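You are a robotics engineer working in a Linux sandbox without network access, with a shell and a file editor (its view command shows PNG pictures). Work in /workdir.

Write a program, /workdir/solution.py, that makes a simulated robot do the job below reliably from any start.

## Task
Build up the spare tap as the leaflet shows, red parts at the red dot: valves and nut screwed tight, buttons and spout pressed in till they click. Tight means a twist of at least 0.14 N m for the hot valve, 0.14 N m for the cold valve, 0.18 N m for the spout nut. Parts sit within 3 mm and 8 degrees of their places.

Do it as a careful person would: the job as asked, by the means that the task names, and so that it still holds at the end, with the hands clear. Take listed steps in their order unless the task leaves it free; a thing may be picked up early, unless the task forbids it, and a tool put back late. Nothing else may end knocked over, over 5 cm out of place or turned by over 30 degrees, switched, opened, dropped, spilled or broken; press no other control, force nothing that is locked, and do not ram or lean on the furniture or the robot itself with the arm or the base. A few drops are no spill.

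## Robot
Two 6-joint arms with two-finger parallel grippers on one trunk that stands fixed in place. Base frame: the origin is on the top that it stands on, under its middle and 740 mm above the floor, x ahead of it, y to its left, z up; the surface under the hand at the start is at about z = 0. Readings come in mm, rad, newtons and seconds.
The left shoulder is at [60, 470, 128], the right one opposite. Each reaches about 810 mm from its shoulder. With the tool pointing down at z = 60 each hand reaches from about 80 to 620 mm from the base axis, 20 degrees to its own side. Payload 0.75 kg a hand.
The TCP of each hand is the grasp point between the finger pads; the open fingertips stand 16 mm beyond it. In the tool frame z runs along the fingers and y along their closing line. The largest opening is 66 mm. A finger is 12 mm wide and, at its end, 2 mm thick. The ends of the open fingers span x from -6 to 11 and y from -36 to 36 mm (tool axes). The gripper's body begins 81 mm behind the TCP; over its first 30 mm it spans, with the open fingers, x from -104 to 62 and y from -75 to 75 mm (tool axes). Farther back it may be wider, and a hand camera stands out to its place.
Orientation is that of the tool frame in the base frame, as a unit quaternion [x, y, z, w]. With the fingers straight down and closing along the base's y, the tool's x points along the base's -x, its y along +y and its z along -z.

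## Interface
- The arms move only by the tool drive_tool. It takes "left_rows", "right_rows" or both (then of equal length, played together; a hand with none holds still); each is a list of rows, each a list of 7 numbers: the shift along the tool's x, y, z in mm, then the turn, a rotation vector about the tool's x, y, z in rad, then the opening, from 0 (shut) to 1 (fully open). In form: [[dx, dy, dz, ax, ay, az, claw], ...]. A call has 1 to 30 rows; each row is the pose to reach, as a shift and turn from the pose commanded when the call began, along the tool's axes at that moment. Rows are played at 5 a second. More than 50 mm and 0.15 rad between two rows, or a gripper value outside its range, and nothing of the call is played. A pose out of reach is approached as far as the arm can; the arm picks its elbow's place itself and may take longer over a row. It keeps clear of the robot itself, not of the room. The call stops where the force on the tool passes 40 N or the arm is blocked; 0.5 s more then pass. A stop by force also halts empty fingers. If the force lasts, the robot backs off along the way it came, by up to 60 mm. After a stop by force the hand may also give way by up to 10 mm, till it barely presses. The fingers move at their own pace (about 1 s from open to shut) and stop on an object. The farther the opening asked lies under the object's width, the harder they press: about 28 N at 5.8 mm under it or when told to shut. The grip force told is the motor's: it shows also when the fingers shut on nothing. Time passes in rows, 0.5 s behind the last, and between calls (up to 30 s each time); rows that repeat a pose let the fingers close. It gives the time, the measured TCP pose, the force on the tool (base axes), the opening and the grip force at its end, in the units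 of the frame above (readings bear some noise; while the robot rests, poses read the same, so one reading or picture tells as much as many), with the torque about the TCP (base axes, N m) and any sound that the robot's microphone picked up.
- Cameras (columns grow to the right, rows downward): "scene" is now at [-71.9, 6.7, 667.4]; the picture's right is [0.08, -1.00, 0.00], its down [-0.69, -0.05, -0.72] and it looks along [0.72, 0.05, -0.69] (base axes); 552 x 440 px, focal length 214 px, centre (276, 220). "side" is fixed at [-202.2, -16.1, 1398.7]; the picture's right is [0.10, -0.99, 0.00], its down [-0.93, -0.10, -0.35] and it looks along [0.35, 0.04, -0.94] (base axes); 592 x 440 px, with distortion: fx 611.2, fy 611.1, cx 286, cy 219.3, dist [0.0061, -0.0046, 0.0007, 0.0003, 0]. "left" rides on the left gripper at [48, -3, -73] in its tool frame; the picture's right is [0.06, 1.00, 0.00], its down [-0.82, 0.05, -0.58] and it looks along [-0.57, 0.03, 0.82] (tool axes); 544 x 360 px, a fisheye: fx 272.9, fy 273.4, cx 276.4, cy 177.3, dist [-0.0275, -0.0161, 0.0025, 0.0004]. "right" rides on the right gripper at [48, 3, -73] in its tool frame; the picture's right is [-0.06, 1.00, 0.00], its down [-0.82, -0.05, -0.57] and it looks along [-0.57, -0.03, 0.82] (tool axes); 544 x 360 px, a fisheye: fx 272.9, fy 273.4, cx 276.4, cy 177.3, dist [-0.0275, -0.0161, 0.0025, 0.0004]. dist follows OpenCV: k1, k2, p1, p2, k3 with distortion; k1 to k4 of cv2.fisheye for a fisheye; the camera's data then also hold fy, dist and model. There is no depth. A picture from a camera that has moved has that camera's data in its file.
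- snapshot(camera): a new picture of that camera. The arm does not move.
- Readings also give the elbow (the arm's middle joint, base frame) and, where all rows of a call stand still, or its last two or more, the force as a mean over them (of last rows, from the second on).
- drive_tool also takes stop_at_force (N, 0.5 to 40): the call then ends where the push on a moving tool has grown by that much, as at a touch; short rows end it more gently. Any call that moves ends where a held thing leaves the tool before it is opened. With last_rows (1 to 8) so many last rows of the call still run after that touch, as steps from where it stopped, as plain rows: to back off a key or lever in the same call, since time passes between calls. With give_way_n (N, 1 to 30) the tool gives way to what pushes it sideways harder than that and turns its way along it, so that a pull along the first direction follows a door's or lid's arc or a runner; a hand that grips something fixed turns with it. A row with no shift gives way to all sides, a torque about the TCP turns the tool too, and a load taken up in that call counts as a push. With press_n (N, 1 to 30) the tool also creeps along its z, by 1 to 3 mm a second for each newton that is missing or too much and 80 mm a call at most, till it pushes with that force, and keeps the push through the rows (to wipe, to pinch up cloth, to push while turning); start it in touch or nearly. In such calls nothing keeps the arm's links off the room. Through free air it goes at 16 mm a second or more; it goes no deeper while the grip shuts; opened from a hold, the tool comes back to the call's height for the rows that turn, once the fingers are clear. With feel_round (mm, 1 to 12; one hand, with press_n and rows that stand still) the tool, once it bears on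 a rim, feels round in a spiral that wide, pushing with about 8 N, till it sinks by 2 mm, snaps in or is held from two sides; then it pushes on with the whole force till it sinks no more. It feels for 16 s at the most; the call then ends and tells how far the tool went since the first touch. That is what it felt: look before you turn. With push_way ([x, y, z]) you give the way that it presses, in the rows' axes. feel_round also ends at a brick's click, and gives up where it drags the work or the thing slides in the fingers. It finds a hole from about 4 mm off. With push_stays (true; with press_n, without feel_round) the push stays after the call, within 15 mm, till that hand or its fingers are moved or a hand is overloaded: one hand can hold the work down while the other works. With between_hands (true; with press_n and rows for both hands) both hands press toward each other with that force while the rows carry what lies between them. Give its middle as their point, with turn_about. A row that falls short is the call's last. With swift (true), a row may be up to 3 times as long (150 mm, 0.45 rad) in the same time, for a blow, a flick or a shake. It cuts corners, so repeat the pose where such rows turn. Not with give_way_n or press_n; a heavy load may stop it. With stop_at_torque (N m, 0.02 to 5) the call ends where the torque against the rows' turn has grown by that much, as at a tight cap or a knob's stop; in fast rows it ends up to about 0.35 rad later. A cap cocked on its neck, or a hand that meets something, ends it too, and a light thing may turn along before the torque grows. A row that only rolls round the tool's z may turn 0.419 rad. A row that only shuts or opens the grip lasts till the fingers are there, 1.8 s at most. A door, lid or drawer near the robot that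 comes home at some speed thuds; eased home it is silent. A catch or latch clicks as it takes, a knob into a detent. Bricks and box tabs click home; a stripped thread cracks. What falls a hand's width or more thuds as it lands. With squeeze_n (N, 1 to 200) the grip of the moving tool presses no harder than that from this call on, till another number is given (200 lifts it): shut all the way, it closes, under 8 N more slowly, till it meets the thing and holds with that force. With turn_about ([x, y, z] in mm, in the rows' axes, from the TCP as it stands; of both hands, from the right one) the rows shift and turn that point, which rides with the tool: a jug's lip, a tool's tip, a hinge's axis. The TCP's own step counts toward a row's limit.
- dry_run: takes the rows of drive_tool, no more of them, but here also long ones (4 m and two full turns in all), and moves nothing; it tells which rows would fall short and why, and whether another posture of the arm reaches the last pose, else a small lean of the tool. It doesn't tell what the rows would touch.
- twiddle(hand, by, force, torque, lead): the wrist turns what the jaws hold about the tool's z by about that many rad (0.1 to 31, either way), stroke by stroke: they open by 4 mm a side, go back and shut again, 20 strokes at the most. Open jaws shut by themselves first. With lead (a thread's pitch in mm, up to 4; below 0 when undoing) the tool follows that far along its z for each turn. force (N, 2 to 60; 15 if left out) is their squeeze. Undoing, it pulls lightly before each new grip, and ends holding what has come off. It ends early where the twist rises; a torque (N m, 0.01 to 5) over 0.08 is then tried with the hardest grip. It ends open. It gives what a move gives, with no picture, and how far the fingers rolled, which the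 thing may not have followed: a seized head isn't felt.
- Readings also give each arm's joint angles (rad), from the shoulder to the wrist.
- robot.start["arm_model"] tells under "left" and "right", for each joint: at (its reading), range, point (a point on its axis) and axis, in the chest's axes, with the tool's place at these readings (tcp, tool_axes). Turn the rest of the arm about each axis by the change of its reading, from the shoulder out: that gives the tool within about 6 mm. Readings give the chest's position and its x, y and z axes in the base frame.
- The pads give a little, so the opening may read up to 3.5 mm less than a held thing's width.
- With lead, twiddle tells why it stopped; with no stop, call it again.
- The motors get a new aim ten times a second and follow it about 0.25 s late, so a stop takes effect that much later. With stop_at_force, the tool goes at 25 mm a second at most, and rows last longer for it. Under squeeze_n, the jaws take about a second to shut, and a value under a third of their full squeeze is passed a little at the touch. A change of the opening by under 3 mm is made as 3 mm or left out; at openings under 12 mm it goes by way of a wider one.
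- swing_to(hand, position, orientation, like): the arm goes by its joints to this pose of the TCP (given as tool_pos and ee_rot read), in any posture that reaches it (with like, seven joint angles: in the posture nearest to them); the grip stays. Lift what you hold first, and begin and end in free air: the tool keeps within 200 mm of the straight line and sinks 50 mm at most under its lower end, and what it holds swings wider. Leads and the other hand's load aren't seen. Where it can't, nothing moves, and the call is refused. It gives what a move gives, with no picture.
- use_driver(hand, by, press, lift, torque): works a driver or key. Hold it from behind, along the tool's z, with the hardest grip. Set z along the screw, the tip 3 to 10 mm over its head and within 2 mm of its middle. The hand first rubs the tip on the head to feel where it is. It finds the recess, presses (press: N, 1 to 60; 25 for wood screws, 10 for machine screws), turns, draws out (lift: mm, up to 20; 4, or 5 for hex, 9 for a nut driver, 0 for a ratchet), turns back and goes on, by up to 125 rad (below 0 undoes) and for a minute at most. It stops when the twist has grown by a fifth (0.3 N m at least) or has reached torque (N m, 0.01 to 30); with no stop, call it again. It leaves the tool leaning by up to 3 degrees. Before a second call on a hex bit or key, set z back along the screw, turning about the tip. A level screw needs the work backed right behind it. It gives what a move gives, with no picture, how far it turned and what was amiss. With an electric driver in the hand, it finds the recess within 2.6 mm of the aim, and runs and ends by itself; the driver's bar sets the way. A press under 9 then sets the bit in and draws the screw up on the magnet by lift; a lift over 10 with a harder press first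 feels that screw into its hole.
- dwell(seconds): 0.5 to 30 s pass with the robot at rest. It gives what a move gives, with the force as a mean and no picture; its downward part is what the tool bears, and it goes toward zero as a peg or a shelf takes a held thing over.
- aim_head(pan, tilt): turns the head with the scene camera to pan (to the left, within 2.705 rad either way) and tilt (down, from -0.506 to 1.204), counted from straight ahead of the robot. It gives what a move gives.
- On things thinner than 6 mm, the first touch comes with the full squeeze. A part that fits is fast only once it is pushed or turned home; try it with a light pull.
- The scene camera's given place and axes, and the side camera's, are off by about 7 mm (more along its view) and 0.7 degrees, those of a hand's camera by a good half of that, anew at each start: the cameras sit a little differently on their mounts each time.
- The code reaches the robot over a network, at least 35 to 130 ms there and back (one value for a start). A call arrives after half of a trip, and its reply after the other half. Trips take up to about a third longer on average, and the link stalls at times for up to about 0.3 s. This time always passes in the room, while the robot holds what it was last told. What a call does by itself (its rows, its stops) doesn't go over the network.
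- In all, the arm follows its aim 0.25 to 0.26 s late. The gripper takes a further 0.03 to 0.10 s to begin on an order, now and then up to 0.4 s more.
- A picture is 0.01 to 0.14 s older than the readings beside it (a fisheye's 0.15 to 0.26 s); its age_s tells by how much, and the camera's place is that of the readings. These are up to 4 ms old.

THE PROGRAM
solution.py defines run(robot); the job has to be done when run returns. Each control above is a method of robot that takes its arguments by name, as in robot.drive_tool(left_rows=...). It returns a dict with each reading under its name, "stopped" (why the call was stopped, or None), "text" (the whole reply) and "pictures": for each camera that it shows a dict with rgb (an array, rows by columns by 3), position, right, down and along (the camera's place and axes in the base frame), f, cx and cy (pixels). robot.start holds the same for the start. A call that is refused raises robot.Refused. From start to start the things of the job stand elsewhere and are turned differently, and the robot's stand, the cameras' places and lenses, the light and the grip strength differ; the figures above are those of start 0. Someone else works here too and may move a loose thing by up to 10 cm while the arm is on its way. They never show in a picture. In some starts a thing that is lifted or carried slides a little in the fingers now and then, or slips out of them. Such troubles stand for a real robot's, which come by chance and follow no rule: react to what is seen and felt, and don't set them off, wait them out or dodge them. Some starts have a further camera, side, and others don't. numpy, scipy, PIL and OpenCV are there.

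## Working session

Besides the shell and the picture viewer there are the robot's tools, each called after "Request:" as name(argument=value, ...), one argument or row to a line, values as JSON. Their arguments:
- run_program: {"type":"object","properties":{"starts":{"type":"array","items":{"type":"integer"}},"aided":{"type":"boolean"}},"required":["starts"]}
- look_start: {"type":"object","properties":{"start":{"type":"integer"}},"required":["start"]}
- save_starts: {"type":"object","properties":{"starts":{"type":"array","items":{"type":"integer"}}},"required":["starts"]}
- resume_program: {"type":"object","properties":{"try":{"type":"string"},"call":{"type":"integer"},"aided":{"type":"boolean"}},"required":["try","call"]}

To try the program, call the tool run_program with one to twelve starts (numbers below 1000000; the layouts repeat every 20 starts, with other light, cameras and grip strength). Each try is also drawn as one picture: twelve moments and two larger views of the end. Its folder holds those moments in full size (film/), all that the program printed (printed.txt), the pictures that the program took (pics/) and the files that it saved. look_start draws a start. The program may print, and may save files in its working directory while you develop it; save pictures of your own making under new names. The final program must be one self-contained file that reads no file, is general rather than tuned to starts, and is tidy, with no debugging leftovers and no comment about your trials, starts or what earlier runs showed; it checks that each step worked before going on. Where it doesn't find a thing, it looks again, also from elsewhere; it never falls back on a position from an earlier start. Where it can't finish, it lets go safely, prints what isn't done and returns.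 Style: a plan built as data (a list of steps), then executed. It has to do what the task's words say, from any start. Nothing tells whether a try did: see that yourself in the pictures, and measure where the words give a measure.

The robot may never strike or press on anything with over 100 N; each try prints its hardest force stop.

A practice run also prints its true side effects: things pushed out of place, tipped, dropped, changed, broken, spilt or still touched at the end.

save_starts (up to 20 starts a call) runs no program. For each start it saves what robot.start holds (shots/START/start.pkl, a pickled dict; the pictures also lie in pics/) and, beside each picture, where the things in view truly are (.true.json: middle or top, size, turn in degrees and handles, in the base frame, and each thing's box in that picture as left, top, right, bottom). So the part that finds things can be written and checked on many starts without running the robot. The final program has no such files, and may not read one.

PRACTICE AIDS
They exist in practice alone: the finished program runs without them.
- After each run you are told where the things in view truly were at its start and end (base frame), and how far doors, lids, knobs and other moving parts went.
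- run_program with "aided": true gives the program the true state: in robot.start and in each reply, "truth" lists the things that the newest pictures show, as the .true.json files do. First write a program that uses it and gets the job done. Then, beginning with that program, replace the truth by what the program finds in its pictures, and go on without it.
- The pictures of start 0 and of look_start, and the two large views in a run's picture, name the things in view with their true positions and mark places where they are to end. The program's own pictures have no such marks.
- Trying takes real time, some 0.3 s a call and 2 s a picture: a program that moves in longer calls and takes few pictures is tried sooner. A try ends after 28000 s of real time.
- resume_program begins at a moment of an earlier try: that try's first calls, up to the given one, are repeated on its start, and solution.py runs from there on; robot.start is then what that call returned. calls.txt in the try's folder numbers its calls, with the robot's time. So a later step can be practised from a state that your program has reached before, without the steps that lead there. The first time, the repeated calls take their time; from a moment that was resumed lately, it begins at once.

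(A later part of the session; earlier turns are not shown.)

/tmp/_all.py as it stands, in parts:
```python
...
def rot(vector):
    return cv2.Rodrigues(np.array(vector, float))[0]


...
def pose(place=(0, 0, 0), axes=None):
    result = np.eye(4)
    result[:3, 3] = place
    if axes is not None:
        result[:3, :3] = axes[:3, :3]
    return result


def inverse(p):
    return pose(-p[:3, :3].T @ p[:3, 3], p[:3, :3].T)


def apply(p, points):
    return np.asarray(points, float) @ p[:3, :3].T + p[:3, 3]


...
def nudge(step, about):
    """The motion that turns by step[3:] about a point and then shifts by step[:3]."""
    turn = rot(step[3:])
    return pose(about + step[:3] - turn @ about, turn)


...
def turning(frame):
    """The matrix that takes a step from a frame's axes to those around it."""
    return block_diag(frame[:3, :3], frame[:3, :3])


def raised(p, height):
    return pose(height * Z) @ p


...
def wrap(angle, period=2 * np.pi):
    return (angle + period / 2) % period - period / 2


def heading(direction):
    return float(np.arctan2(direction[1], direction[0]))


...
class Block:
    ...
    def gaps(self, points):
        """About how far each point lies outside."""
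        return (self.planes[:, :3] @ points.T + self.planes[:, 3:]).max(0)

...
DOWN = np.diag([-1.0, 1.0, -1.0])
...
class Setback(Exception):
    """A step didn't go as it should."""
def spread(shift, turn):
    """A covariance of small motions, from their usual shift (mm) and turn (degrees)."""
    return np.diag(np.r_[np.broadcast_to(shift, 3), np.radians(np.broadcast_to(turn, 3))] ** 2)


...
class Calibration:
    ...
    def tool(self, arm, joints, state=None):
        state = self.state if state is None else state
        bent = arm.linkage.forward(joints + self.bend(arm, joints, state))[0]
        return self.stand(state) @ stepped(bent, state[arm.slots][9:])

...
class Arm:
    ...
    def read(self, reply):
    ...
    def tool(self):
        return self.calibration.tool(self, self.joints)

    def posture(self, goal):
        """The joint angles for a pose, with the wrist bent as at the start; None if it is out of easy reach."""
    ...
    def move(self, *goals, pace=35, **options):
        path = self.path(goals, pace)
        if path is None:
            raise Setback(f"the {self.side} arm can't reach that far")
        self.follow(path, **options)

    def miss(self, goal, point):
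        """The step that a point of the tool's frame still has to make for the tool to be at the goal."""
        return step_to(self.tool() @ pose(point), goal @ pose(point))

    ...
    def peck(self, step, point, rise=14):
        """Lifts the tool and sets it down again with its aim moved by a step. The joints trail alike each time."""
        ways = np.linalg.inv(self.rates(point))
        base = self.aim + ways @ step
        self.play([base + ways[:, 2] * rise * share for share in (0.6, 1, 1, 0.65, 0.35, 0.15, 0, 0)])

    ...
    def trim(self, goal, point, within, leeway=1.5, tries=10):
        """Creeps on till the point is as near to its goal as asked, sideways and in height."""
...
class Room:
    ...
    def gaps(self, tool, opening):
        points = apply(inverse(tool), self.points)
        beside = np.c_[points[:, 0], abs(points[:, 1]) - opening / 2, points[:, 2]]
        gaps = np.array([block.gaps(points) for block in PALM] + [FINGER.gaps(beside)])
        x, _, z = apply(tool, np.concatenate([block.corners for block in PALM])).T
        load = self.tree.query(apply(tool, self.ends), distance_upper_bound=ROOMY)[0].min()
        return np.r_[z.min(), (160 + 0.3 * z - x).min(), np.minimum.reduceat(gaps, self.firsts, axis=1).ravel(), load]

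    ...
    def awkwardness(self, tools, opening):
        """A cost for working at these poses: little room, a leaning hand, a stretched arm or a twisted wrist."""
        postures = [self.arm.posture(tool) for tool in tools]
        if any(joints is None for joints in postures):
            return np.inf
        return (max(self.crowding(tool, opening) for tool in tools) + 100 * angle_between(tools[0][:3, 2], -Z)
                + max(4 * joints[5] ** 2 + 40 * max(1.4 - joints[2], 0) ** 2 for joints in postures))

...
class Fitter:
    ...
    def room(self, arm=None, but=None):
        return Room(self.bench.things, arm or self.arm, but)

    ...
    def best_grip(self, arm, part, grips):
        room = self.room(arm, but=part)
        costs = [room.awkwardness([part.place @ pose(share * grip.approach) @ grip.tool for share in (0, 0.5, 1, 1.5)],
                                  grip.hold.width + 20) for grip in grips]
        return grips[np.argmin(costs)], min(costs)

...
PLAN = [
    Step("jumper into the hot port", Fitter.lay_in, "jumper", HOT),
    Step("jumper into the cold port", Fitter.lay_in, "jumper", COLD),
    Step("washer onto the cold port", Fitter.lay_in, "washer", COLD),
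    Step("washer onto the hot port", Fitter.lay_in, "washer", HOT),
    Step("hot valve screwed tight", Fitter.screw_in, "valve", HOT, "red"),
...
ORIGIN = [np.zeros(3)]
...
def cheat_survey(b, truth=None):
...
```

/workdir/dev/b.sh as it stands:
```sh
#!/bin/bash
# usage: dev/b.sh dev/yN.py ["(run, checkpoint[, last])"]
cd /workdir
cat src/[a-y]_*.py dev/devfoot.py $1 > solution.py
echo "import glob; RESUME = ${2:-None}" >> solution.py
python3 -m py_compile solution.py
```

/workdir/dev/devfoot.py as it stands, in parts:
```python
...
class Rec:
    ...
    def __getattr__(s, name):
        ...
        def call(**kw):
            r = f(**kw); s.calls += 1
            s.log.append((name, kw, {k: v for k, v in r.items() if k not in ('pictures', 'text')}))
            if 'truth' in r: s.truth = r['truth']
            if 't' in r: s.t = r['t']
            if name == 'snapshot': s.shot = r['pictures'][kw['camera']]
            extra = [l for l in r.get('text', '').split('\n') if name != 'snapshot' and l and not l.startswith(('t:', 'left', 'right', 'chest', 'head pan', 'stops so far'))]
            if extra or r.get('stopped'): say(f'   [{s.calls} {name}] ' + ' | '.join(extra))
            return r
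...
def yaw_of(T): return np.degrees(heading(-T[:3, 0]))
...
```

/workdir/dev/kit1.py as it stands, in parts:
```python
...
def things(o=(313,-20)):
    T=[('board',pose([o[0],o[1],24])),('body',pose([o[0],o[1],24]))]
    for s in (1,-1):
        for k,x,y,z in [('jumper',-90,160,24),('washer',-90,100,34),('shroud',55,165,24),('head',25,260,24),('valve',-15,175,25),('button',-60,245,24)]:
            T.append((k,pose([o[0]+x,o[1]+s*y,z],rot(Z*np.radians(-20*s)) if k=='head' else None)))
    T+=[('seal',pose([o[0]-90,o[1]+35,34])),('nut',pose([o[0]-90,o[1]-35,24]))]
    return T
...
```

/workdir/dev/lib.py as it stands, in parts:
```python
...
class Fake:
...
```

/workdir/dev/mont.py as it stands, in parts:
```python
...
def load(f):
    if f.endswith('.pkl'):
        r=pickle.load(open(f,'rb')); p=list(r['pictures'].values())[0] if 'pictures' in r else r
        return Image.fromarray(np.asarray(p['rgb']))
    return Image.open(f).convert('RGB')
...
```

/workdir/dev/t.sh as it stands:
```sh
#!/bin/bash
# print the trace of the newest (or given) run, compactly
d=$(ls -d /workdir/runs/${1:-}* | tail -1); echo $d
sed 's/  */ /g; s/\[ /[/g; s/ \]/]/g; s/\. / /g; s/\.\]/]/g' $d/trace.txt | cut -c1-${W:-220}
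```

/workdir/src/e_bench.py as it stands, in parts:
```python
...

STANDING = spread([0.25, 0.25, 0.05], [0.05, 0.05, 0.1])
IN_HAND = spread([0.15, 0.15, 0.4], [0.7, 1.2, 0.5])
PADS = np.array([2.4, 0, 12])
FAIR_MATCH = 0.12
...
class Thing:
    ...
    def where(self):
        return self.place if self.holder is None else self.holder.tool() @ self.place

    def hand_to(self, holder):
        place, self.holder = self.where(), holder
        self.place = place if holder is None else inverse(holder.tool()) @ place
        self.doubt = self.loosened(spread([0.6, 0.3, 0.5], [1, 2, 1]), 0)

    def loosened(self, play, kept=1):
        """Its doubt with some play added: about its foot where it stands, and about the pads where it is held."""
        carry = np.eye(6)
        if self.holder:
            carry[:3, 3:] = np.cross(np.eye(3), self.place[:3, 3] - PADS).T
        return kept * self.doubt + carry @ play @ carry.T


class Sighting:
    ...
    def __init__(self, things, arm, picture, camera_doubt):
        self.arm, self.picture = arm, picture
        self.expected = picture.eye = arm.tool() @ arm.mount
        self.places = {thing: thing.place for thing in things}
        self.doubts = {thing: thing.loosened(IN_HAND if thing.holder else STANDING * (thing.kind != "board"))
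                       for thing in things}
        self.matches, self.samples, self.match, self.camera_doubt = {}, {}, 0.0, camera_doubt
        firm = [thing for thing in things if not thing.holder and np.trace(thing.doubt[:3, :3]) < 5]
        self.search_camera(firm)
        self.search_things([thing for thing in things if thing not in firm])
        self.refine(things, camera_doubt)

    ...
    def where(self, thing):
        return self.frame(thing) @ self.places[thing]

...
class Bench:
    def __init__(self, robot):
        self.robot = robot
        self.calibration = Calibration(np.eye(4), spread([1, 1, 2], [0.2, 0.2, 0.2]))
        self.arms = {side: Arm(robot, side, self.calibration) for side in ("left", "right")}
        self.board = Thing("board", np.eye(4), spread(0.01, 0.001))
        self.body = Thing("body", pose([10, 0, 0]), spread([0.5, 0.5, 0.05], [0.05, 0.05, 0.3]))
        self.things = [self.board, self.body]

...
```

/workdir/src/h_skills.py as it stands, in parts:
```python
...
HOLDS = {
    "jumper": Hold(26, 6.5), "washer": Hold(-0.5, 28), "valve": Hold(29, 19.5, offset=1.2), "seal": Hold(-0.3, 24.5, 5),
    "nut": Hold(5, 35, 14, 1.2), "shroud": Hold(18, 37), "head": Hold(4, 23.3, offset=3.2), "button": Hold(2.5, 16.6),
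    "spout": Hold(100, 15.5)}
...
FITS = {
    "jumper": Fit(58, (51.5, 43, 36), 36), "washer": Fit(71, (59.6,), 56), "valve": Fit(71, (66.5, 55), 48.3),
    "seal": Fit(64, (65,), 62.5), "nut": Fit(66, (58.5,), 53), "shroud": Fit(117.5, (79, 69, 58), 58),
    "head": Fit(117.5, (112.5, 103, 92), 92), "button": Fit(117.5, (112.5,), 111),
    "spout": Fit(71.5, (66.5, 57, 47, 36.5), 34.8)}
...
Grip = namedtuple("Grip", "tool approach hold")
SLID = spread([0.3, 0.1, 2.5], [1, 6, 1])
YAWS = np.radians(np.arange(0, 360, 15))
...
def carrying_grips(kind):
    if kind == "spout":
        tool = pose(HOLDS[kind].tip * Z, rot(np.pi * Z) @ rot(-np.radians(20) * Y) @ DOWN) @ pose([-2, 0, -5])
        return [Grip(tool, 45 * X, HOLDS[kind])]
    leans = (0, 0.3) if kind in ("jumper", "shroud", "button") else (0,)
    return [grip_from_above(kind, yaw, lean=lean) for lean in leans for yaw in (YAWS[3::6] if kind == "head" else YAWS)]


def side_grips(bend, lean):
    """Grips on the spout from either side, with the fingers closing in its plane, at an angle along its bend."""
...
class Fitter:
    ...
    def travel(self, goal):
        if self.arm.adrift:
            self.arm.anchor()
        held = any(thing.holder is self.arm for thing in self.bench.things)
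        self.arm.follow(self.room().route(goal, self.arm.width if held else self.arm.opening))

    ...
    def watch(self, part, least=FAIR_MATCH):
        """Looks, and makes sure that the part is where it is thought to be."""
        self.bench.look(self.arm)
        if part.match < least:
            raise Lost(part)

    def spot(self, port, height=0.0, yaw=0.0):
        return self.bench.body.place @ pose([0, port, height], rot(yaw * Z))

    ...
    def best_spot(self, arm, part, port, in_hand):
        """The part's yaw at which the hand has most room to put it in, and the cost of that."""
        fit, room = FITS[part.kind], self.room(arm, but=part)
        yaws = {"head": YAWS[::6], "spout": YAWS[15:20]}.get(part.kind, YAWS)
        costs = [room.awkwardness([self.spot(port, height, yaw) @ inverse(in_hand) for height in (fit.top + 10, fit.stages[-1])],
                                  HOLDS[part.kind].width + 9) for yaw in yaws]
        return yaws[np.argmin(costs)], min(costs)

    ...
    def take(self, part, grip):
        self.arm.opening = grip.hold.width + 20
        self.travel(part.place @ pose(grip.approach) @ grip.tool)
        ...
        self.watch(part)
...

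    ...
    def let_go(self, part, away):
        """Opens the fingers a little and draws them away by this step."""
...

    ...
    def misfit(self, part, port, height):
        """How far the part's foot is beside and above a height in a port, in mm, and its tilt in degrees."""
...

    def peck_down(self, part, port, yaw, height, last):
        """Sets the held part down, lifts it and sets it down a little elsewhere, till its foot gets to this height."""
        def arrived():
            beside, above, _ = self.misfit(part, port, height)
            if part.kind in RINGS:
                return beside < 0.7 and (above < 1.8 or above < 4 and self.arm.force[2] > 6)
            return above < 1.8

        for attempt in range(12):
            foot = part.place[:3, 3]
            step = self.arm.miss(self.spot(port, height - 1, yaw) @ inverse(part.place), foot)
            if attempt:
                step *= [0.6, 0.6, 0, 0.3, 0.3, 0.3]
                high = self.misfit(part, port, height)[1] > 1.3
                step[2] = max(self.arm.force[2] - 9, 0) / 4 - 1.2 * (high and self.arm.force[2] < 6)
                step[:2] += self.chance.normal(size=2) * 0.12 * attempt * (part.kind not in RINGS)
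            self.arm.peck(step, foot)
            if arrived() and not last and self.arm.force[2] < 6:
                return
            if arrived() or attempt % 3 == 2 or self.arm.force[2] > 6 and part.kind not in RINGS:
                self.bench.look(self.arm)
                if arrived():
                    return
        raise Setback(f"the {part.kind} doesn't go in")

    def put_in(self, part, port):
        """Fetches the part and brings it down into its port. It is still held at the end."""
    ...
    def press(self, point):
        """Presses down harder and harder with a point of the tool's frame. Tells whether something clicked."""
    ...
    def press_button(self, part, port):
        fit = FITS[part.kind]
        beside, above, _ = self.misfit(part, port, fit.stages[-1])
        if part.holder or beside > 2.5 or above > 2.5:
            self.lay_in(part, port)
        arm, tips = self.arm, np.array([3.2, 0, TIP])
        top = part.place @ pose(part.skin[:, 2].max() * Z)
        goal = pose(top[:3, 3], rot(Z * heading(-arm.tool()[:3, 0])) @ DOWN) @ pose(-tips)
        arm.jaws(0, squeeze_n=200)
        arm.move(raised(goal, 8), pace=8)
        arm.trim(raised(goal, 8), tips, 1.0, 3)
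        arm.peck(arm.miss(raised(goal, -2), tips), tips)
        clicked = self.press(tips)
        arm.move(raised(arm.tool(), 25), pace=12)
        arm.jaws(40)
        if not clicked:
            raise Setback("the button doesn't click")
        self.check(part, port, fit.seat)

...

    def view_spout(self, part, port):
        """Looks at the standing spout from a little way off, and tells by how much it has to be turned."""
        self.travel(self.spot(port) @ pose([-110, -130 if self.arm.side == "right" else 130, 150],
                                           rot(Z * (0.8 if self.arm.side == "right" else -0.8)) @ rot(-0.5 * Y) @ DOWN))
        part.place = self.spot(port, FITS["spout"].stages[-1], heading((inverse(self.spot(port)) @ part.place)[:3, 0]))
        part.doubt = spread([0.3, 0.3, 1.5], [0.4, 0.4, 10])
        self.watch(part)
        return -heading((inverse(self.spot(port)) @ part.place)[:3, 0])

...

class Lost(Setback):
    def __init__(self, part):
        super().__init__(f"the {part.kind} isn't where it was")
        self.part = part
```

View /workdir/v/a.png

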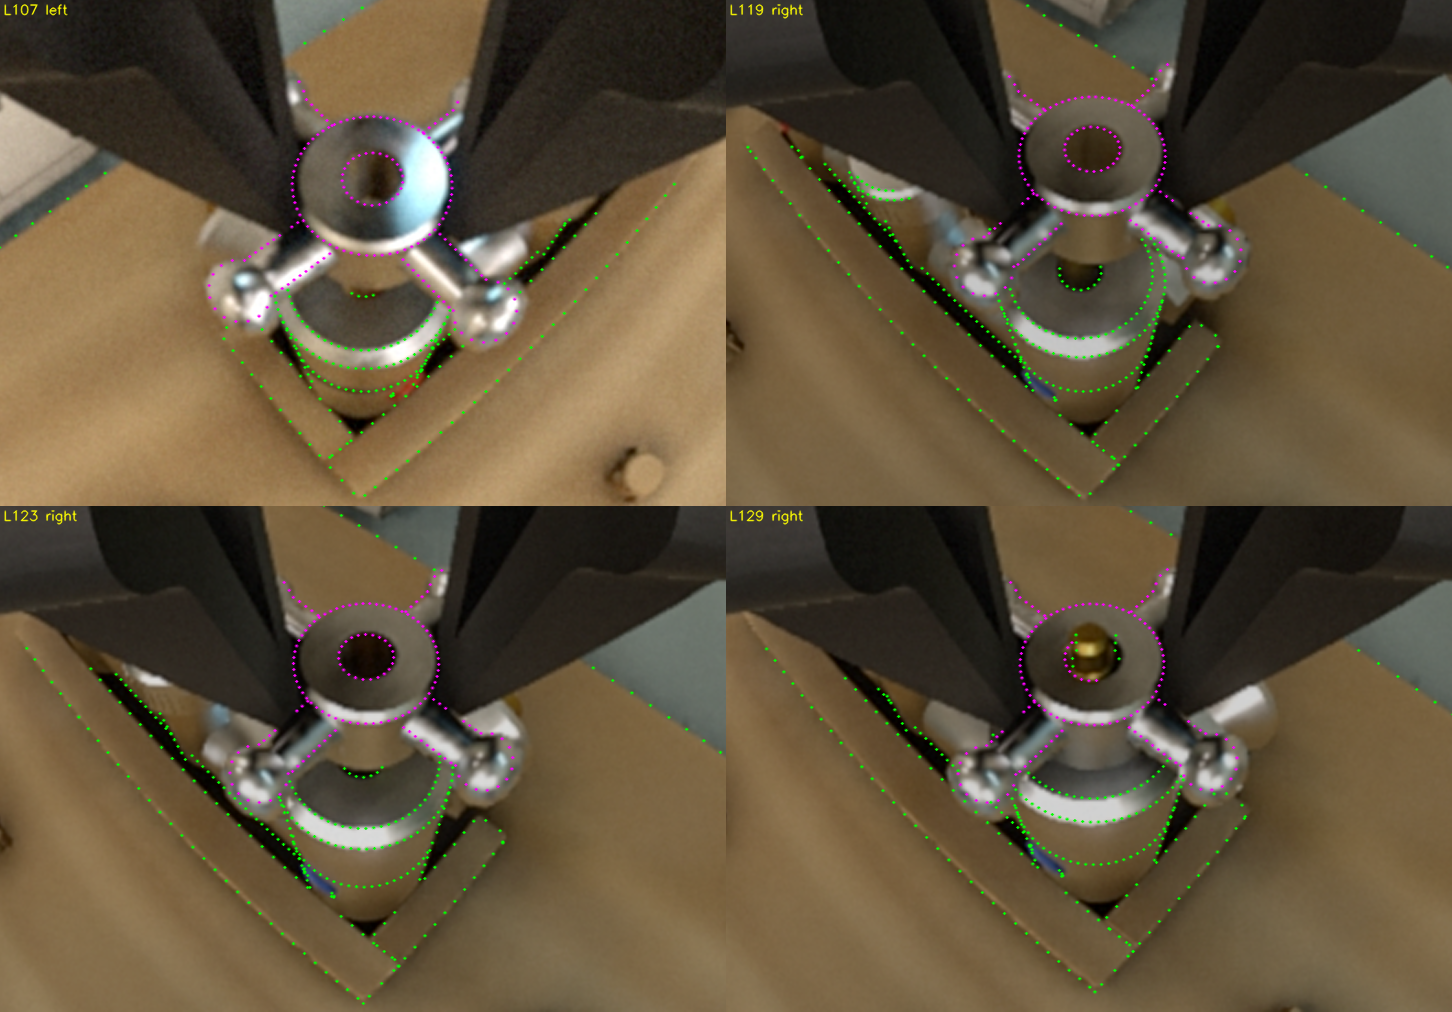

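```bash
cd /workdir && python3 - <<'E'
p='src/e_bench.py'; s=open(p).read()
s=s.replace('''STANDING = spread([0.25, 0.25, 0.05], [0.05, 0.05, 0.1])
IN_HAND = spread([0.15, 0.15, 0.4], [0.7, 1.2, 0.5])
''','''# How far a thing may move between two pictures.
STANDING = spread([0.25, 0.25, 0.05], [0.05, 0.05, 0.1])
FIXTURES = {"board": 0 * STANDING, "body": spread([0.15, 0.15, 0], [0, 0, 0.03])}
IN_HAND = spread([0.03, 0.1, 0.4], [0.7, 1.2, 0.5])
''')
s=s.replace('''thing.loosened(IN_HAND if thing.holder else STANDING * (thing.kind != "board"))''','''thing.loosened(IN_HAND if thing.holder else FIXTURES.get(thing.kind, STANDING))''')
s=s.replace("self.loosened(spread([0.6, 0.3, 0.5], [1, 2, 1]), 0)","self.loosened(spread([0.35, 0.3, 0.6], [1, 2, 1]), 0)")
s=s.replace("spread([0.5, 0.5, 0.05], [0.05, 0.05, 0.3]))","spread([0.5, 0.5, 0.01], [0.005, 0.005, 0.3]))")
open(p,'w').write(s)
p='src/h_skills.py'; s=open(p).read()
s=s.replace("SLID = spread([0.3, 0.1, 2.5], [1, 6, 1])","SLID = spread([0.1, 0.1, 2.5], [1, 6, 1])")
s=s.replace('''                high = self.misfit(part, port, height)[1] > 1.3
                step[2] = max(self.arm.force[2] - 9, 0) / 4 - 1.2 * (high and self.arm.force[2] < 6)
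''','''                above, push = self.misfit(part, port, height)[1], self.arm.force[2]
                step[2] = max(push - 9, 0) / 4 - (above > 1.3) * np.clip((6 - push) / 2, 0, above)
''')
s=s.replace('''        arm.move(raised(goal, 8), pace=8)
        arm.trim(raised(goal, 8), tips, 1.0, 3)
        arm.peck(arm.miss(raised(goal, -2), tips), tips)
''','''        arm.move(raised(goal, 8), pace=8)
        for height in (6, 3, -2):
            arm.peck(arm.miss(raised(goal, height), tips), tips)
''')
s=s.replace('''                                  HOLDS[part.kind].width + 9) for yaw in yaws]
''','''                                  HOLDS[part.kind].width + 9) + 60 * abs(wrap(yaw)) * (part.kind == "spout") for yaw in yaws]
''')
s=s.replace('"spout": YAWS[15:20]}','"spout": YAWS[15:22]}')
a=s.index('    def view_spout'); b=s.index('class Lost')
s=s[:a]+'''    def yaw_of(self, part):
        return heading((inverse(self.bench.body.place) @ part.place)[:3, 0])

    def view_spout(self, part, port):
        """Looks at the spout from a little way off. While it is loose, it leans toward its outlet."""
        side = 1 if self.arm.side == "left" else -1
        self.travel(self.spot(port) @ pose([-130, 110 * side, 160], rot(-0.7 * side * Z) @ rot(-0.5 * Y) @ DOWN))
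        part.place = self.spot(port, FITS["spout"].stages[-1], self.yaw_of(part)) @ nudge(np.r_[0, 0, 0, -0.04 * Y], 20 * Z)
        part.doubt = turning(part.place) @ spread([0.5, 0.3, 1.5], [0.7, 1.5, 8]) @ turning(part.place).T
        self.watch(part)

    def swivel(self, part, port):
        """Turns the loose spout to the front."""
        grip = side_grips(0, np.radians(40))[self.arm.side == "left"]
        self.take(part, grip)
        turns = [self.spot(port, 0, -angle) @ inverse(self.spot(port)) for angle in np.linspace(0, self.yaw_of(part), 12)[1:]]
        self.arm.move(*[turn @ self.arm.tool() for turn in turns])
        part.place = turns[-1] @ part.place
        self.let_go(part, part.place[:3, :3] @ grip.approach)

    def fit_spout(self, part, port):
        fit = FITS[part.kind]
        beside, above, _ = self.misfit(part, port, fit.stages[-1])
        if part.holder or beside > 3.5 or above > 3.5:
            self.put_in(part, port)
            self.let_go(part, part.where()[:3, :3] @ carrying_grips("spout")[0].approach)
        for _ in range(5):
            self.view_spout(part, port)
            if abs(self.yaw_of(part)) < np.radians(2):
                break
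            self.swivel(part, port)
        else:
            raise Setback("the spout doesn't turn to the front")
        grip = side_grips(np.radians(45), np.radians(60))[self.arm.side == "left"]
        self.take(part, grip)
        upright = self.spot(port, (inverse(self.spot(port)) @ part.place)[2, 3])
        self.arm.move(upright @ inverse(part.place) @ self.arm.tool(), pace=3)
        part.place = upright
        clicked = self.press(apply(inverse(grip.tool), grip.tool[2, 3] * Z))
        self.let_go(part, part.place[:3, :3] @ grip.approach)
        if not clicked:
            raise Setback("the spout doesn't click")
        self.view_spout(part, port)


'''+s[b:]
open(p,'w').write(s)
p='dev/devfoot.py'; s=open(p).read()
s=s.replace("r = f(**kw); s.calls += 1","t0 = time.time(); r = f(**kw); s.calls += 1; r['wall'] = time.time() - t0")
open(p,'w').write(s)
E
cat dev/plan0.py; dev/b.sh dev/y1.py "(45, 14)"
```

```text
from lib import *
import json
for n in (0,3,8,10,11):
    r=Fake(n); f=Fitter(r); b=f.bench; cheat_survey(b,json.load(open(f'/workdir/shots/{n}/pics/000_scene.true.json'))['things'])
    print('start',n,ORIGIN[0])
    for step in PLAN:
        t0=time.time()
        free=[t for t in b.things if t.kind==step.kind and t.colour==step.colour and t not in f.parts.values()]
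        part=f.parts[step.kind,step.port]=min(free,key=lambda t:np.linalg.norm(t.place[:3,3]-f.spot(step.port)[:3,3]))
        out=[]
        for a in b.arms.values():
            g,c=f.best_grip(a,part,carrying_grips(part.kind))
            if c<np.inf:
                y,c2=f.best_spot(a,part,step.port,inverse(g.tool)); T=part.place@g.tool; U=f.spot(step.port,FITS[part.kind].stages[-1],y)@g.tool
                out.append((c+c2,f'{a.side[0]} pick yaw {yaw_of(T):.0f} cost {c:.0f} gap {f.room(a,part).gaps(T,g.hold.width+20).min():.0f} place yaw {yaw_of(U):.0f} cost {c2:.0f} gap {f.room(a,part).gaps(U,g.hold.width+9).min():.0f}',y))
        o=min(out); print('  ',step.text[:22].ljust(22),o[1],f'{time.time()-t0:.1f}s'); part.place=f.spot(step.port,FITS[part.kind].seat,o[2])
```

```bash
cd /workdir/dev && export OMP_NUM_THREADS=1 OPENBLAS_NUM_THREADS=1 && cat > plan2.py <<'E'
from lib import *
import json
for n in (0,3,8,10,11):
    r=Fake(n); f=Fitter(r); b=f.bench; cheat_survey(b,json.load(open(f'/workdir/shots/{n}/pics/000_scene.true.json'))['things'])
    print('start',n,ORIGIN[0])
    for step in PLAN[:-1]:
        free=[t for t in b.things if t.kind==step.kind and t.colour==step.colour and t not in f.parts.values()]
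        part=f.parts[step.kind,step.port]=min(free,key=lambda t:np.linalg.norm(t.place[:3,3]-f.spot(step.port)[:3,3])); part.place=f.spot(step.port,FITS[part.kind].seat,0)
    part=b.things[-1]; home=part.place
    for a in b.arms.values():
        part.place=home; room=f.room(a,part); g,c=f.best_grip(a,part,carrying_grips('spout')); print('  ',a.side,'pick',round(c,0))
        print('     put  ',[(y,round(room.awkwardness([f.spot(0,h,np.radians(y))@g.tool for h in (82,36)],25),0)) for y in range(-150,151,15) if room.awkwardness([f.spot(0,h,np.radians(y))@g.tool for h in (82,36)],25)<np.inf])
        for name,gs in (('stem',side_grips(0,np.radians(40))),('bend',side_grips(np.radians(45),np.radians(60)))):
            g=gs[a.side=='left']; out=[]
            for y in range(-135,136,15):
                P=f.spot(0,36.5,np.radians(y)); c=room.awkwardness([P@pose(s*g.approach)@g.tool for s in (0,1)],36)
                if c<np.inf: out.append((y,round(c),round(room.gaps(P@g.tool,36).min())))
            print('     '+name,out if name=='stem' else [o for o in out if o[0]==0])
        side=1 if a.side=='left' else -1
        print('     view',a.posture(f.spot(0)@pose([-130,110*side,160],rot(-0.7*side*Z)@rot(-0.5*Y)@DOWN)))
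E
python3 plan2.py | sed 's/np.float64//g'
```

```text
start 0 [313. -20.  24.]
   left pick inf
     put   [(60, (61.0)), (75, (51.0)), (90, (45.0)), (105, (42.0)), (120, (42.0)), (135, (43.0)), (150, (46.0))]
     stem [(-45, 90, 29), (-30, 80, 35), (-15, 77, 36), (0, 74, 35), (15, 71, 36), (30, 70, 35), (45, 72, 29), (60, 75, 24), (75, 77, 27), (90, 81, 31), (105, 94, 27)]
     bend [(0, 156, 36)]
     view [ 1.4 -0.1  1.9 -0.4  1.   0.8]
   right pick 38.0
     put   [(-150, (39.0)), (-135, (37.0)), (-120, (36.0)), (-105, (37.0)), (-90, (39.0)), (-75, (42.0)), (-60, (48.0)), (-45, (56.0)), (-30, (69.0)), (150, (68.0))]
     stem [(-120, 99, 24), (-105, 84, 27), (-90, 80, 31), (-75, 77, 27), (-60, 75, 24), (-45, 72, 29), (-30, 70, 35), (-15, 72, 36), (0, 75, 35), (15, 77, 36), (30, 80, 35), (45, 85, 29), (60, 100, 24)]
     bend [(0, 156, 36)]
     view [ 1.4 -0.2  2.  -0.4  0.9  0.8]
start 3 [263. -20.  24.]
   left pick inf
     put   [(30, (72.0)), (45, (57.0)), (60, (48.0)), (75, (43.0)), (90, (39.0)), (105, (38.0)), (120, (38.0)), (135, (39.0)), (150, (42.0))]
     stem [(-60, 95, 24), (-45, 82, 29), (-30, 78, 35), (-15, 76, 36), (0, 73, 35), (15, 70, 36), (30, 70, 35), (45, 73, 29), (60, 76, 24), (75, 78, 27), (90, 81, 31), (105, 93, 27)]
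     bend [(0, 125, 36)]
     view [ 1.5 -0.1  1.9 -0.4  1.   1. ]
   right pick 38.0
     put   [(-150, (38.0)), (-135, (36.0)), (-120, (35.0)), (-105, (35.0)), (-90, (36.0)), (-75, (39.0)), (-60, (42.0)), (-45, (47.0)), (-30, (54.0)), (-15, (64.0)), (0, (79.0)), (135, (73.0)), (150, (60.0))]
     stem [(-120, 97, 24), (-105, 84, 27), (-90, 81, 31), (-75, 79, 27), (-60, 76, 24), (-45, 73, 29), (-30, 70, 35), (-15, 71, 36), (0, 74, 35), (15, 77, 36), (30, 79, 35), (45, 82, 29), (60, 88, 24), (75, 124, 27)]
     bend [(0, 122, 36)]
     view [ 1.5 -0.2  2.1 -0.4  1.   1. ]
start 8 [313. -70.  24.]
   left pick inf
     put   [(105, (67.0)), (120, (66.0))]
     stem [(-30, 88, 35), (-15, 78, 36), (0, 73, 35), (15, 71, 36), (30, 70, 35), (45, 72, 29), (60, 75, 24), (75, 82, 27), (90, 99, 31)]
     bend [(0, 156, 36)]
     view [ 1.4  0.1  1.7 -0.4  1.   0.9]
   right pick 40.0
     put   [(-150, (36.0)), (-135, (35.0)), (-120, (35.0)), (-105, (36.0)), (-90, (37.0)), (-75, (39.0)), (-60, (42.0)), (-45, (47.0)), (-30, (53.0)), (-15, (62.0)), (0, (73.0)), (15, (87.0)), (105, (80.0)), (120, (67.0)), (135, (58.0)), (150, (50.0))]
     stem [(-135, 99, 29), (-120, 86, 24), (-105, 82, 27), (-90, 80, 31), (-75, 78, 27), (-60, 75, 24), (-45, 71, 29), (-30, 70, 35), (-15, 73, 36), (0, 76, 35), (15, 79, 36), (30, 81, 35), (45, 83, 29), (60, 90, 24), (75, 127, 27)]
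     bend [(0, 154, 36)]
     view [ 1.3 -0.4  2.2 -0.3  0.9  0.8]
start 10 [363. -20.  24.]
   left pick inf
     put   [(90, (60.0)), (105, (53.0)), (120, (50.0)), (135, (52.0)), (150, (57.0))]
     stem [(-30, 87, 35), (-15, 78, 36), (0, 74, 35), (15, 72, 36), (30, 70, 35), (45, 71, 29), (60, 73, 24), (75, 76, 27), (90, 83, 31), (105, 100, 27)]
     bend [(0, 151, 36)]
     view [ 1.2 -0.   1.9 -0.3  0.9  0.7]
   right pick 38.0
     put   [(-150, (42.0)), (-135, (40.0)), (-120, (40.0)), (-105, (41.0)), (-90, (45.0)), (-75, (51.0)), (-60, (62.0))]
     stem [(-120, 107, 24), (-105, 85, 27), (-90, 78, 31), (-75, 76, 27), (-60, 73, 24), (-45, 71, 29), (-30, 70, 35), (-15, 72, 36), (0, 75, 35), (15, 78, 36), (30, 82, 35), (45, 96, 29)]
     bend [(0, 151, 36)]
     view [ 1.2 -0.2  2.  -0.3  0.9  0.6]
start 11 [363.  30.  24.]
   left pick inf
     put   [(45, (74.0)), (60, (57.0)), (75, (49.0)), (90, (43.0)), (105, (40.0)), (120, (38.0)), (135, (39.0)), (150, (41.0))]
     stem [(-45, 93, 29), (-30, 81, 35), (-15, 78, 36), (0, 75, 35), (15, 73, 36), (30, 70, 35), (45, 71, 29), (60, 73, 24), (75, 76, 27), (90, 78, 31), (105, 83, 27), (120, 100, 24)]
     bend [(0, 151, 36)]
     view [ 1.2 -0.2  2.  -0.3  0.9  0.6]
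   right pick 37.0
     put   [(-150, (64.0)), (-135, (57.0)), (-120, (55.0)), (-105, (58.0)), (-90, (68.0))]
     stem [(-105, 109, 27), (-90, 86, 31), (-75, 77, 27), (-60, 73, 24), (-45, 71, 29), (-30, 70, 35), (-15, 72, 36), (0, 74, 35), (15, 79, 36), (30, 90, 35)]
     bend [(0, 151, 36)]
     view [ 1.2 -0.   1.8 -0.3  0.9  0.7]
```

```bash
cd /workdir && sed -i 's/+ 60 \* abs(wrap(yaw))/+ 20 * abs(wrap(yaw))/' src/h_skills.py && dev/b.sh dev/y1.py "(45, 14)"
```

```text
(no output)
```

Request:
resume_program(
  try="045_start0",
  call=586,
  aided=true,
)

```text
start 0: the program ran to its end; ended at 1060 s after 148 calls; force stops 0; side effects: mx spout is still touched; picture: runs/046_start0/film.png
truly, at the start (base frame, mm): valve jumper middle [223.0, 140.0, 42.0], turned -90.0 degrees; fibre washer middle [223.0, 80.0, 35.0], turned -90.0 degrees; valve shroud middle [368.0, 145.0, 41.0], turned -90.0 degrees; cross head middle [338.0, 240.0, 33.0], turned -110.0 degrees; valve jumper middle [223.0, -180.0, 42.0], turned -90.0 degrees; fibre washer middle [223.0, -120.0, 35.0], turned -90.0 degrees; valve shroud middle [368.0, -185.0, 41.0], turned -90.0 degrees; cross head middle [338.0, -280.0, 33.0], turned -70.0 degrees; spout seal middle [223.0, 15.0, 36.0], turned -90.0 degrees; hot valve middle [298.0, 155.0, 60.0], turned -90.0 degrees; index button middle [253.0, 225.0, 30.0], turned -90.0 degrees; cold valve middle [298.0, -195.0, 60.0], turned -90.0 degrees; index button middle [253.0, -265.0, 30.0], turned -90.0 degrees; spout nut middle [223.0, -55.0, 33.0], turned -90.0 degrees; swan neck spout middle [425.0, -205.0, 117.0], turned 180.0 degrees; mixer body middle [350.0, -20.0, 56.0], turned -90.0 degrees
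truly, at the end (base frame, mm): valve shroud middle [323.0, 53.0, 99.0], turned -136.0 degrees; cross head middle [323.0, 54.0, 125.0], turned -88.0 degrees; valve shroud middle [321.0, -96.0, 99.0], turned 126.0 degrees; cross head middle [322.0, -96.0, 125.0], turned -3.0 degrees; spout seal middle [323.0, -21.0, 88.0], turned -111.0 degrees; hot valve middle [323.0, 54.0, 106.0], turned -83.0 degrees; index button middle [323.0, 54.0, 141.0], turned -138.0 degrees; cold valve middle [322.0, -96.0, 106.0], turned -72.0 degrees; index button middle [322.0, -96.0, 141.0], turned -91.0 degrees; spout nut middle [323.0, -21.0, 84.0], turned -141.0 degrees; swan neck spout middle [282.0, 21.0, 259.0], turned -136.0 degrees; mixer body middle [349.0, -21.0, 56.0], turned -90.0 degrees; mixer board middle [313.0, -20.0, 30.0], turned -90.0 degrees; mixer leaflet middle [576.0, 242.0, 133.0], turned -90.0 degrees
step 14 call 622 setback the spout doesn't go in
step 14 call 666 setback the spout doesn't go in
step 14 call 700 setback the spout doesn't go in
step 14 call 732 setback the spout doesn't go in
wall 897 cpu 19
```

```bash
cd /workdir && dev/t.sh | cut -c1-170 | head -100
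```

```text
/workdir/runs/046_start0
checkpoint 14 after call 586
STEP 14 spout pressed in
 travel l c587 to[-116 361.7 204.5] yaw-40 miss[0.7 -0.4 -2.3] elbow2.09
 travel r c588 to[111.6 -285.2 108.4] yaw90 miss[-1.5 0.3 0.5] elbow1.78
 L152 r c589 m0.22 corr[-0.8 0.9 0.1] F[-2.3 -1.6 -0.2] cpu0.3 | spout m0.21/177 at[111.9 -246.2 0.9] tilt[-0.5 2.7] yaw-88 true[107 -186 92] -177.0 3
 L153 r c591 m0.22 corr[-0.2 0.5 -0.2] F[-3 -0.9 -0.9] cpu0.3 | spout m0.22/205 at[111.9 -246.5 0.9] tilt[-0.6 2.6] yaw-88 true[107 -186 92] -177.0 3
 trim True c592 miss[-0.5 -0.3 0.2]
 jaws 0 -> 16.0 grip 28.6
 L154 r c595 m0.31 corr[-0.4 0.1 -0] F[1 0.6 -2.5] cpu0.3 | spout m0.21/189 at[111.9 -247.4 49.6] tilt[-0.2 2.6] yaw-88 hand[34.7 -0.1 99.1] true[107 -186 140] -176.0 3
 travel r c596 to[10 -2.2 190.9] yaw119 miss[0.8 1.6 2.8] elbow1.01
 L155 r c597 m0.21 corr[0.2 0.9 0.5] F[-2.7 -3.7 -2.9] cpu0.4 | spout m0.23/191 at[9.4 -4.7 85.5] tilt[0.2 0.5] yaw-59 hand[35.2 0.4 96.9] true[-21 45 176] -148.0 1
 L156 r c599 m0.24 corr[-0.2 -0.1 0] F[3.7 4.4 0.6] cpu0.2 | spout m0.23/193 at[10.2 -2.5 71.9] tilt[0.1 0.4] yaw-60 hand[35.6 0.3 96.4] true[-19 47 163] -149.0 0
 peck c600 step[0 1.1 -6] -> [9.6 -2.2 66.3] F[3.8 4.6 0.2]
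 peck c601 step[0.7 0.9 -9.9] -> [10.4 -1.4 58.7] F[2.9 3.3 0.7]
 peck c602 step[-0.1 0.2 -12.3] -> [10.9 -1.6 46.1] F[3.2 4.3 -0.3]
 peck c603 step[-0.6 0.5 -10.2] -> [9.7 -0.8 39.3] F[2.4 2.3 -0.6]
 peck c604 step[0.4 -0.1 -2.4] -> [9.9 -0.8 39.4] F[0.4 -0.3 0.8]
 peck c605 step[0.3 -0.5 -2.5] -> [9.9 0.6 38.9] F[1.3 1.2 3]
 L157 r c606 m0.26 corr[-0 0.2 0] F[1.3 1.2 3] cpu0.3 | spout m0.21/193 at[10 -0.3 38.9] tilt[-0.3 -0.5] yaw-59 hand[36.5 0.8 96] true[-20 48 130] -149.0 1
 peck c607 step[0.5 -0.3 -1.5] -> [10.3 -0.4 38.8] F[1.7 1.6 6.3]
 L158 r c608 m0.27 corr[-0 -0 -0.1] F[1.7 1.6 6.3] cpu0.3 | spout m0.21/194 at[11.1 -2.4 38.8] tilt[-1 0.6] yaw-60 hand[38.6 0.9 95.2] true[-19 48 130] -149.0 1
 peck c609 step[-0.8 1 0] -> [10.4 -1.2 38.8] F[1.5 2 6]
 peck c610 step[0.1 0.2 0] -> [10.1 -1.9 39] F[1.5 2.3 3.8]
 L159 r c611 m0.27 corr[-0.1 -0.1 -0.1] F[1.5 2.3 3.8] cpu0.2 | spout m0.21/195 at[11.3 -3.2 39.1] tilt[-1.5 1] yaw-59 hand[40 0.3 94.5] true[-21 48 130] -149.0 1
 peck c612 step[-0.6 1.6 -1.1] -> [10.8 -0.9 39] F[2.3 0.4 7.8]
 L160 r c613 m0.27 corr[0.1 0.1 -0.1] F[2.3 0.4 7.8] cpu0.3 | spout m0.23/200 at[11.3 -3.4 39.1] tilt[-1.2 2] yaw-59 hand[42.3 1.1 93.4] true[-20 49 129] -149.0 1
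 peck c614 step[-1.3 1.2 0] -> [10.6 -2 39] F[1.7 1.2 8]
 L161 r c615 m0.28 corr[-0 0.1 0] F[1.7 1.2 8] cpu0.2 | spout m0.24/199 at[11.5 -3.5 39.2] tilt[-1.4 2.1] yaw-59 hand[43.9 0.9 92.4] true[-21 49 129] -149.0 2
 peck c616 step[-1.3 1.9 0] -> [10.5 -2.7 39.2] F[2 1 6.3]
 L162 r c617 m0.27 corr[-0 0.1 0] F[2 1 6.3] cpu0.2 | spout m0.24/193 at[11.8 -4.5 39.6] tilt[-1.8 2.6] yaw-58 hand[45.9 0.5 91.2] true[-21 49 129] -149.0 2
 peck c618 step[-1 1.6 0] -> [11.1 -3.1 39.6] F[1.9 1.3 6.5]
 L163 r c619 m0.26 corr[0 0.1 -0.1] F[1.9 1.3 6.5] cpu0.2 | spout m0.25/193 at[10.9 -2.5 39.7] tilt[-1.3 1] yaw-58 hand[45.3 0.4 91.3] true[-21 49 129] -148.0 2
 peck c620 step[-1.4 0.4 0] -> [10.4 -1.2 39.6] F[1.3 0.7 5.2]
 peck c621 step[-0.1 -0.4 -0.4] -> [9.2 -1.9 39.3] F[1.8 0.8 4.8]
 L164 r c622 m0.25 corr[0.1 0.2 0.1] F[1.8 0.8 4.8] cpu0.3 | spout m0.24/187 at[10 -1.2 39.2] tilt[-1.1 -0] yaw-58 hand[45.3 -0.4 91.5] true[-22 48 129] -148.0 2
SETBACK the spout doesn't go in
checkpoint 14_0 after call 622
 travel r c625 to[10.1 -2.8 188] yaw97 miss[-2.1 0.7 4.4] elbow1.28
 L165 r c626 m0.27 corr[-0.4 0.3 0.1] F[3.1 3 -0.7] cpu0.4 | spout m0.25/206 at[12.4 -8.5 82.6] tilt[-0.4 3] yaw-75 hand[49.4 -0.5 88.4] true[-3 53 172] -165.0 0
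 L166 r c628 m0.30 corr[0.2 0.2 -0.1] F[0.7 2.4 -0.9] cpu0.3 | spout m0.22/204 at[11.3 -4 74.4] tilt[0.2 0.6] yaw-75 hand[50.3 -0.5 87.5] true[-2 54 167] -166.0 3
 peck c629 step[-1.3 2.3 -8.6] -> [11.2 -0.2 74] F[2.2 1.6 4.1]
 peck c630 step[-0.6 -0.8 -1] -> [11.7 -2.7 74.5] F[1.7 0.9 0.6]
 peck c631 step[-1.7 0.2 -2.7] -> [9.4 -1.3 73.7] F[1.7 1.1 7.1]
 L167 r c632 m0.29 corr[0.3 0.1 -0] F[1.7 1.1 7.1] cpu0.3 | spout m0.22/204 at[9.4 -3.4 73.7] tilt[-0.2 -0.2] yaw-75 hand[52.2 0 86.4] true[-6 53 166] -165.0 3
 peck c633 step[0.3 0.9 0] -> [10.5 -4.4 72.9] F[0 0.1 1.9]
 peck c634 step[-0.2 1.7 -2] -> [10.3 -1.9 73.9] F[0.8 0.2 4.9]
 peck c635 step[1 -0.5 -0.5] -> [10 -1.9 73.9] F[-0.9 -0.3 1.4]
 L168 r c636 m0.27 corr[-0.2 -0.1 -0] F[-0.9 -0.3 1.4] cpu0.3 | spout m0.23/199 at[9.8 -2.6 73.7] tilt[-0.5 0.1] yaw-75 hand[52.7 0.1 86.2] true[-5 54 166] -165.0 2
 peck c637 step[-0.2 2 -2.3] -> [9.4 1.4 73.7] F[1.7 -0.2 6.8]
 L169 r c638 m0.28 corr[0.1 0.1 0.1] F[1.7 -0.2 6.8] cpu0.3 | spout m0.24/199 at[9.5 -0.1 73.8] tilt[0.1 0.5] yaw-75 hand[54 0.2 85.4] true[-5 58 166] -165.0 2
 peck c639 step[0.8 -0.4 0] -> [8.9 0.3 73.7] F[1 0.2 9.3]
 L170 r c640 m0.27 corr[0.1 0 0] F[1 0.2 9.3] cpu0.3 | spout m0.25/196 at[8.7 -2.5 73.7] tilt[0.4 2] yaw-75 hand[56.4 0.8 83.9] true[-5 57 164] -165.0 1
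 peck c641 step[0.3 -1.1 0.1] -> [10 -6.8 64.6] F[1.2 2.2 0.2]
 peck c642 step[-0 5.1 -8.3] -> [8.6 -3.1 50.1] F[2.7 2.2 -1.7]
 peck c643 step[1.3 1.6 -3.8] -> [10 -1.9 49.2] F[2.4 1.9 0.7]
 peck c644 step[0 0.2 -1.9] -> [10.2 -1.6 48.1] F[1 0.5 0.4]
 peck c645 step[-0.3 0.2 -12.3] -> [10 -0.5 43.8] F[0.5 -0.7 0.8]
 peck c646 step[-0.2 -0.6 -2.6] -> [9.9 -1 41.5] F[-0.4 -0.2 0]
 peck c647 step[-0 -0.5 -3] -> [9.8 -0.7 40] F[0.6 -1.4 2.2]
 L171 r c648 m0.31 corr[-0.3 0.2 0] F[0.6 -1.4 2.2] cpu0.3 | spout m0.24/175 at[10.3 -2.5 39.7] tilt[-0.8 0.5] yaw-75 hand[58.3 0.1 83] true[-6 55 130] -165.0 1
 peck c649 step[-0.2 0.7 -1.9] -> [10 -0.9 39.6] F[-0.4 -1 6.5]
 L172 r c650 m0.29 corr[0 -0 -0.1] F[-0.4 -1 6.5] cpu0.3 | spout m0.25/171 at[9.9 -4.1 39.4] tilt[-0.3 2] yaw-75 hand[61 0.6 81.2] true[-5 55 129] -165.0 1
 peck c651 step[0.2 1.5 0] -> [10.3 -1.8 39.1] F[-0.1 -2.2 8.7]
 L173 r c652 m0.29 corr[-0 0.2 -0] F[-0.1 -2.2 8.7] cpu0.2 | spout m0.23/168 at[10 -4.8 39] tilt[-0 3.3] yaw-75 hand[63.5 1 79.4] true[-4 56 128] -165.0 2
 peck c653 step[0.4 2.6 0] -> [10.1 -2.1 38.8] F[-1 -1.8 5.6]
 L174 r c654 m0.31 corr[0.1 0.1 0] F[-1 -1.8 5.6] cpu0.3 | spout m0.21/168 at[10 -4.8 38.9] tilt[0.1 3.7] yaw-75 hand[65.7 1.5 77.7] true[-4 57 128] -166.0 2
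 peck c655 step[0.3 1.5 -0.2] -> [9.2 -2.9 38.7] F[0.5 -0.9 9.4]
 L175 r c656 m0.30 corr[-0.1 0.1 -0] F[0.5 -0.9 9.4] cpu0.2 | spout m0.22/168 at[9.7 -5 38.9] tilt[-0.1 3.8] yaw-75 hand[67.2 1 76.3] true[-4 57 128] -166.0 2
 peck c657 step[0.8 1.8 0.1] -> [10 -3 38.6] F[0.6 -0.8 8.1]
 L176 r c658 m0.31 corr[0.1 0.1 0.1] F[0.6 -0.8 8.1] cpu0.3 | spout m0.21/164 at[9.9 -5.3 38.9] tilt[-0 3.9] yaw-75 hand[68.9 1.2 74.5] true[-4 57 128] -166.0 2
 peck c659 step[0.9 1.3 0] -> [9.7 -3.5 38.9] F[0.8 -1.7 9.1]
 L177 r c660 m0.30 corr[0.1 -0 -0] F[0.8 -1.7 9.1] cpu0.3 | spout m0.22/167 at[9.9 -5.8 39.1] tilt[0.2 4.1] yaw-75 hand[70.4 1.2 72.8] true[-4 57 128] -166.0 2
 peck c661 step[1 2.5 0] -> [9.9 -3.1 38.7] F[0.1 -1.8 9.7]
 L178 r c662 m0.30 corr[0 0.1 0.1] F[0.1 -1.8 9.7] cpu0.2 | spout m0.21/162 at[10.2 -5.4 39] tilt[0.1 4.2] yaw-75 hand[72 1.3 71] true[-3 57 128] -166.0 2
 peck c663 step[-1.6 2 0.2] -> [9.7 -4.1 38.7] F[0.4 -0.2 7.9]
 L179 r c664 m0.30 corr[-0.1 0.2 0.2] F[0.4 -0.2 7.9] cpu0.3 | spout m0.24/162 at[10 -5.2 39] tilt[-0.2 3.6] yaw-75 hand[72.9 1.1 69.9] true[-4 56 129] -166.0 2
 peck c665 step[0 2.5 0] -> [10 -2 38.6] F[-0.9 -2.1 7]
 L180 r c666 m0.30 corr[0.1 0.1 -0] F[-0.9 -2.1 7] cpu0.2 | spout m0.22/162 at[10.2 -5.2 38.9] tilt[-0.1 4.2] yaw-75 hand[75 1.2 67.3] true[-3 57 128] -167.0 2
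SETBACK the spout doesn't go in
checkpoint 14_1 after call 666
 travel r c669 to[12.1 -6.5 186.5] yaw125 miss[-0.5 0.8 2.6] elbow1.34
 L181 r c670 m0.21 corr[-0.5 0.5 0.7] F[-2.8 -2.7 -1.5] cpu0.4 | spout m0.24/175 at[8.7 1.2 85.7] tilt[1.6 -4.2] yaw-45 hand[70.9 0.3 69.5] true[-29 39 178] -137.0 3
 L182 r c672 m0.23 corr[-0.2 -0.1 0.2] F[-3.6 -2.4 -1.2] cpu0.2 | spout m0.25/176 at[9.6 -3.5 73.7] tilt[-0.2 0] yaw-45 hand[71 0.4 69.4] true[-31 41 161] -136.0 2
 peck c673 step[0.5 1.8 -7.9] -> [11.5 -0.4 72.3] F[1.6 -2.7 5.3]
 peck c674 step[-1 -0.9 -0.4] -> [10.8 -1.5 69.3] F[0.6 0.6 0.2]
 peck c675 step[-0.4 -0.2 -2.5] -> [11 -1.5 66.6] F[0.1 -0.1 -0.2]
 peck c676 step[-1 -0.2 -10.3] -> [10.3 -2.5 57.1] F[0.1 0.6 1.5]
 peck c677 step[-0.2 1 -10.8] -> [10.1 -1.7 45.9] F[0.5 0.1 0.5]
 peck c678 step[-0 0.2 -10.1] -> [9.9 -1.5 40.5] F[0.5 -2.5 5.8]
 peck c679 step[0.1 0.1 -0.1] -> [10 -1.1 40.4] F[0.8 -2.3 7.4]
 L183 r c680 m0.23 corr[-0.3 0.5 0.3] F[0.8 -2.3 7.4] cpu0.3 | spout m0.24/171 at[10.3 -1.6 40.5] tilt[-0.1 0.2] yaw-46 hand[71.8 0.4 68.7] true[-29 43 129] -137.0 2
 peck c681 step[-0.6 0.2 0] -> [9.7 -1.9 40.5] F[1.2 -1.5 7.6]
 L184 r c682 m0.24 corr[0.1 0 0.1] F[1.2 -1.5 7.6] cpu0.3 | spout m0.25/168 at[10.5 -2 40.5] tilt[-0.5 0.2] yaw-45 hand[72.2 -0 68.4] true[-30 42 129] -137.0 2
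 peck c683 step[0.2 0.3 0] -> [10.4 -0.9 40.4] F[-0.2 -3.3 7.6]
 L185 r c684 m0.24 corr[0 -0 -0] F[-0.2 -3.3 7.6] cpu0.3 | spout m0.25/169 at[10.5 -2.1 40.4] tilt[-0.5 0.7] yaw-46 hand[73 0.6 67.7] true[-30 43 128] -137.0 2
 peck c685 step[-0.7 0.7 0] -> [10.3 -0.7 40.1] F[0.9 -2.8 9.8]
 L186 r c686 m0.23 corr[-0.1 0 0.1] F[0.9 -2.8 9.8] cpu0.3 | spout m0.24/171 at[10.6 -2 40.1] tilt[-0.4 1] yaw-45 hand[73.9 1 66.7] true[-30 43 128] -137.0 2
 peck c687 step[-0.2 0.9 0.2] -> [9.7 -2.2 40.2] F[3.2 -1.6 8.5]
 L187 r c688 m0.24 corr[0.2 0 -0.1] F[3.2 -1.6 8.5] cpu0.3 | spout m0.24/168 at[10.5 -2.3 40] tilt[-0.4 1] yaw-46 hand[74.3 0.6 66.3] true[-30 43 128] -137.0 2
```

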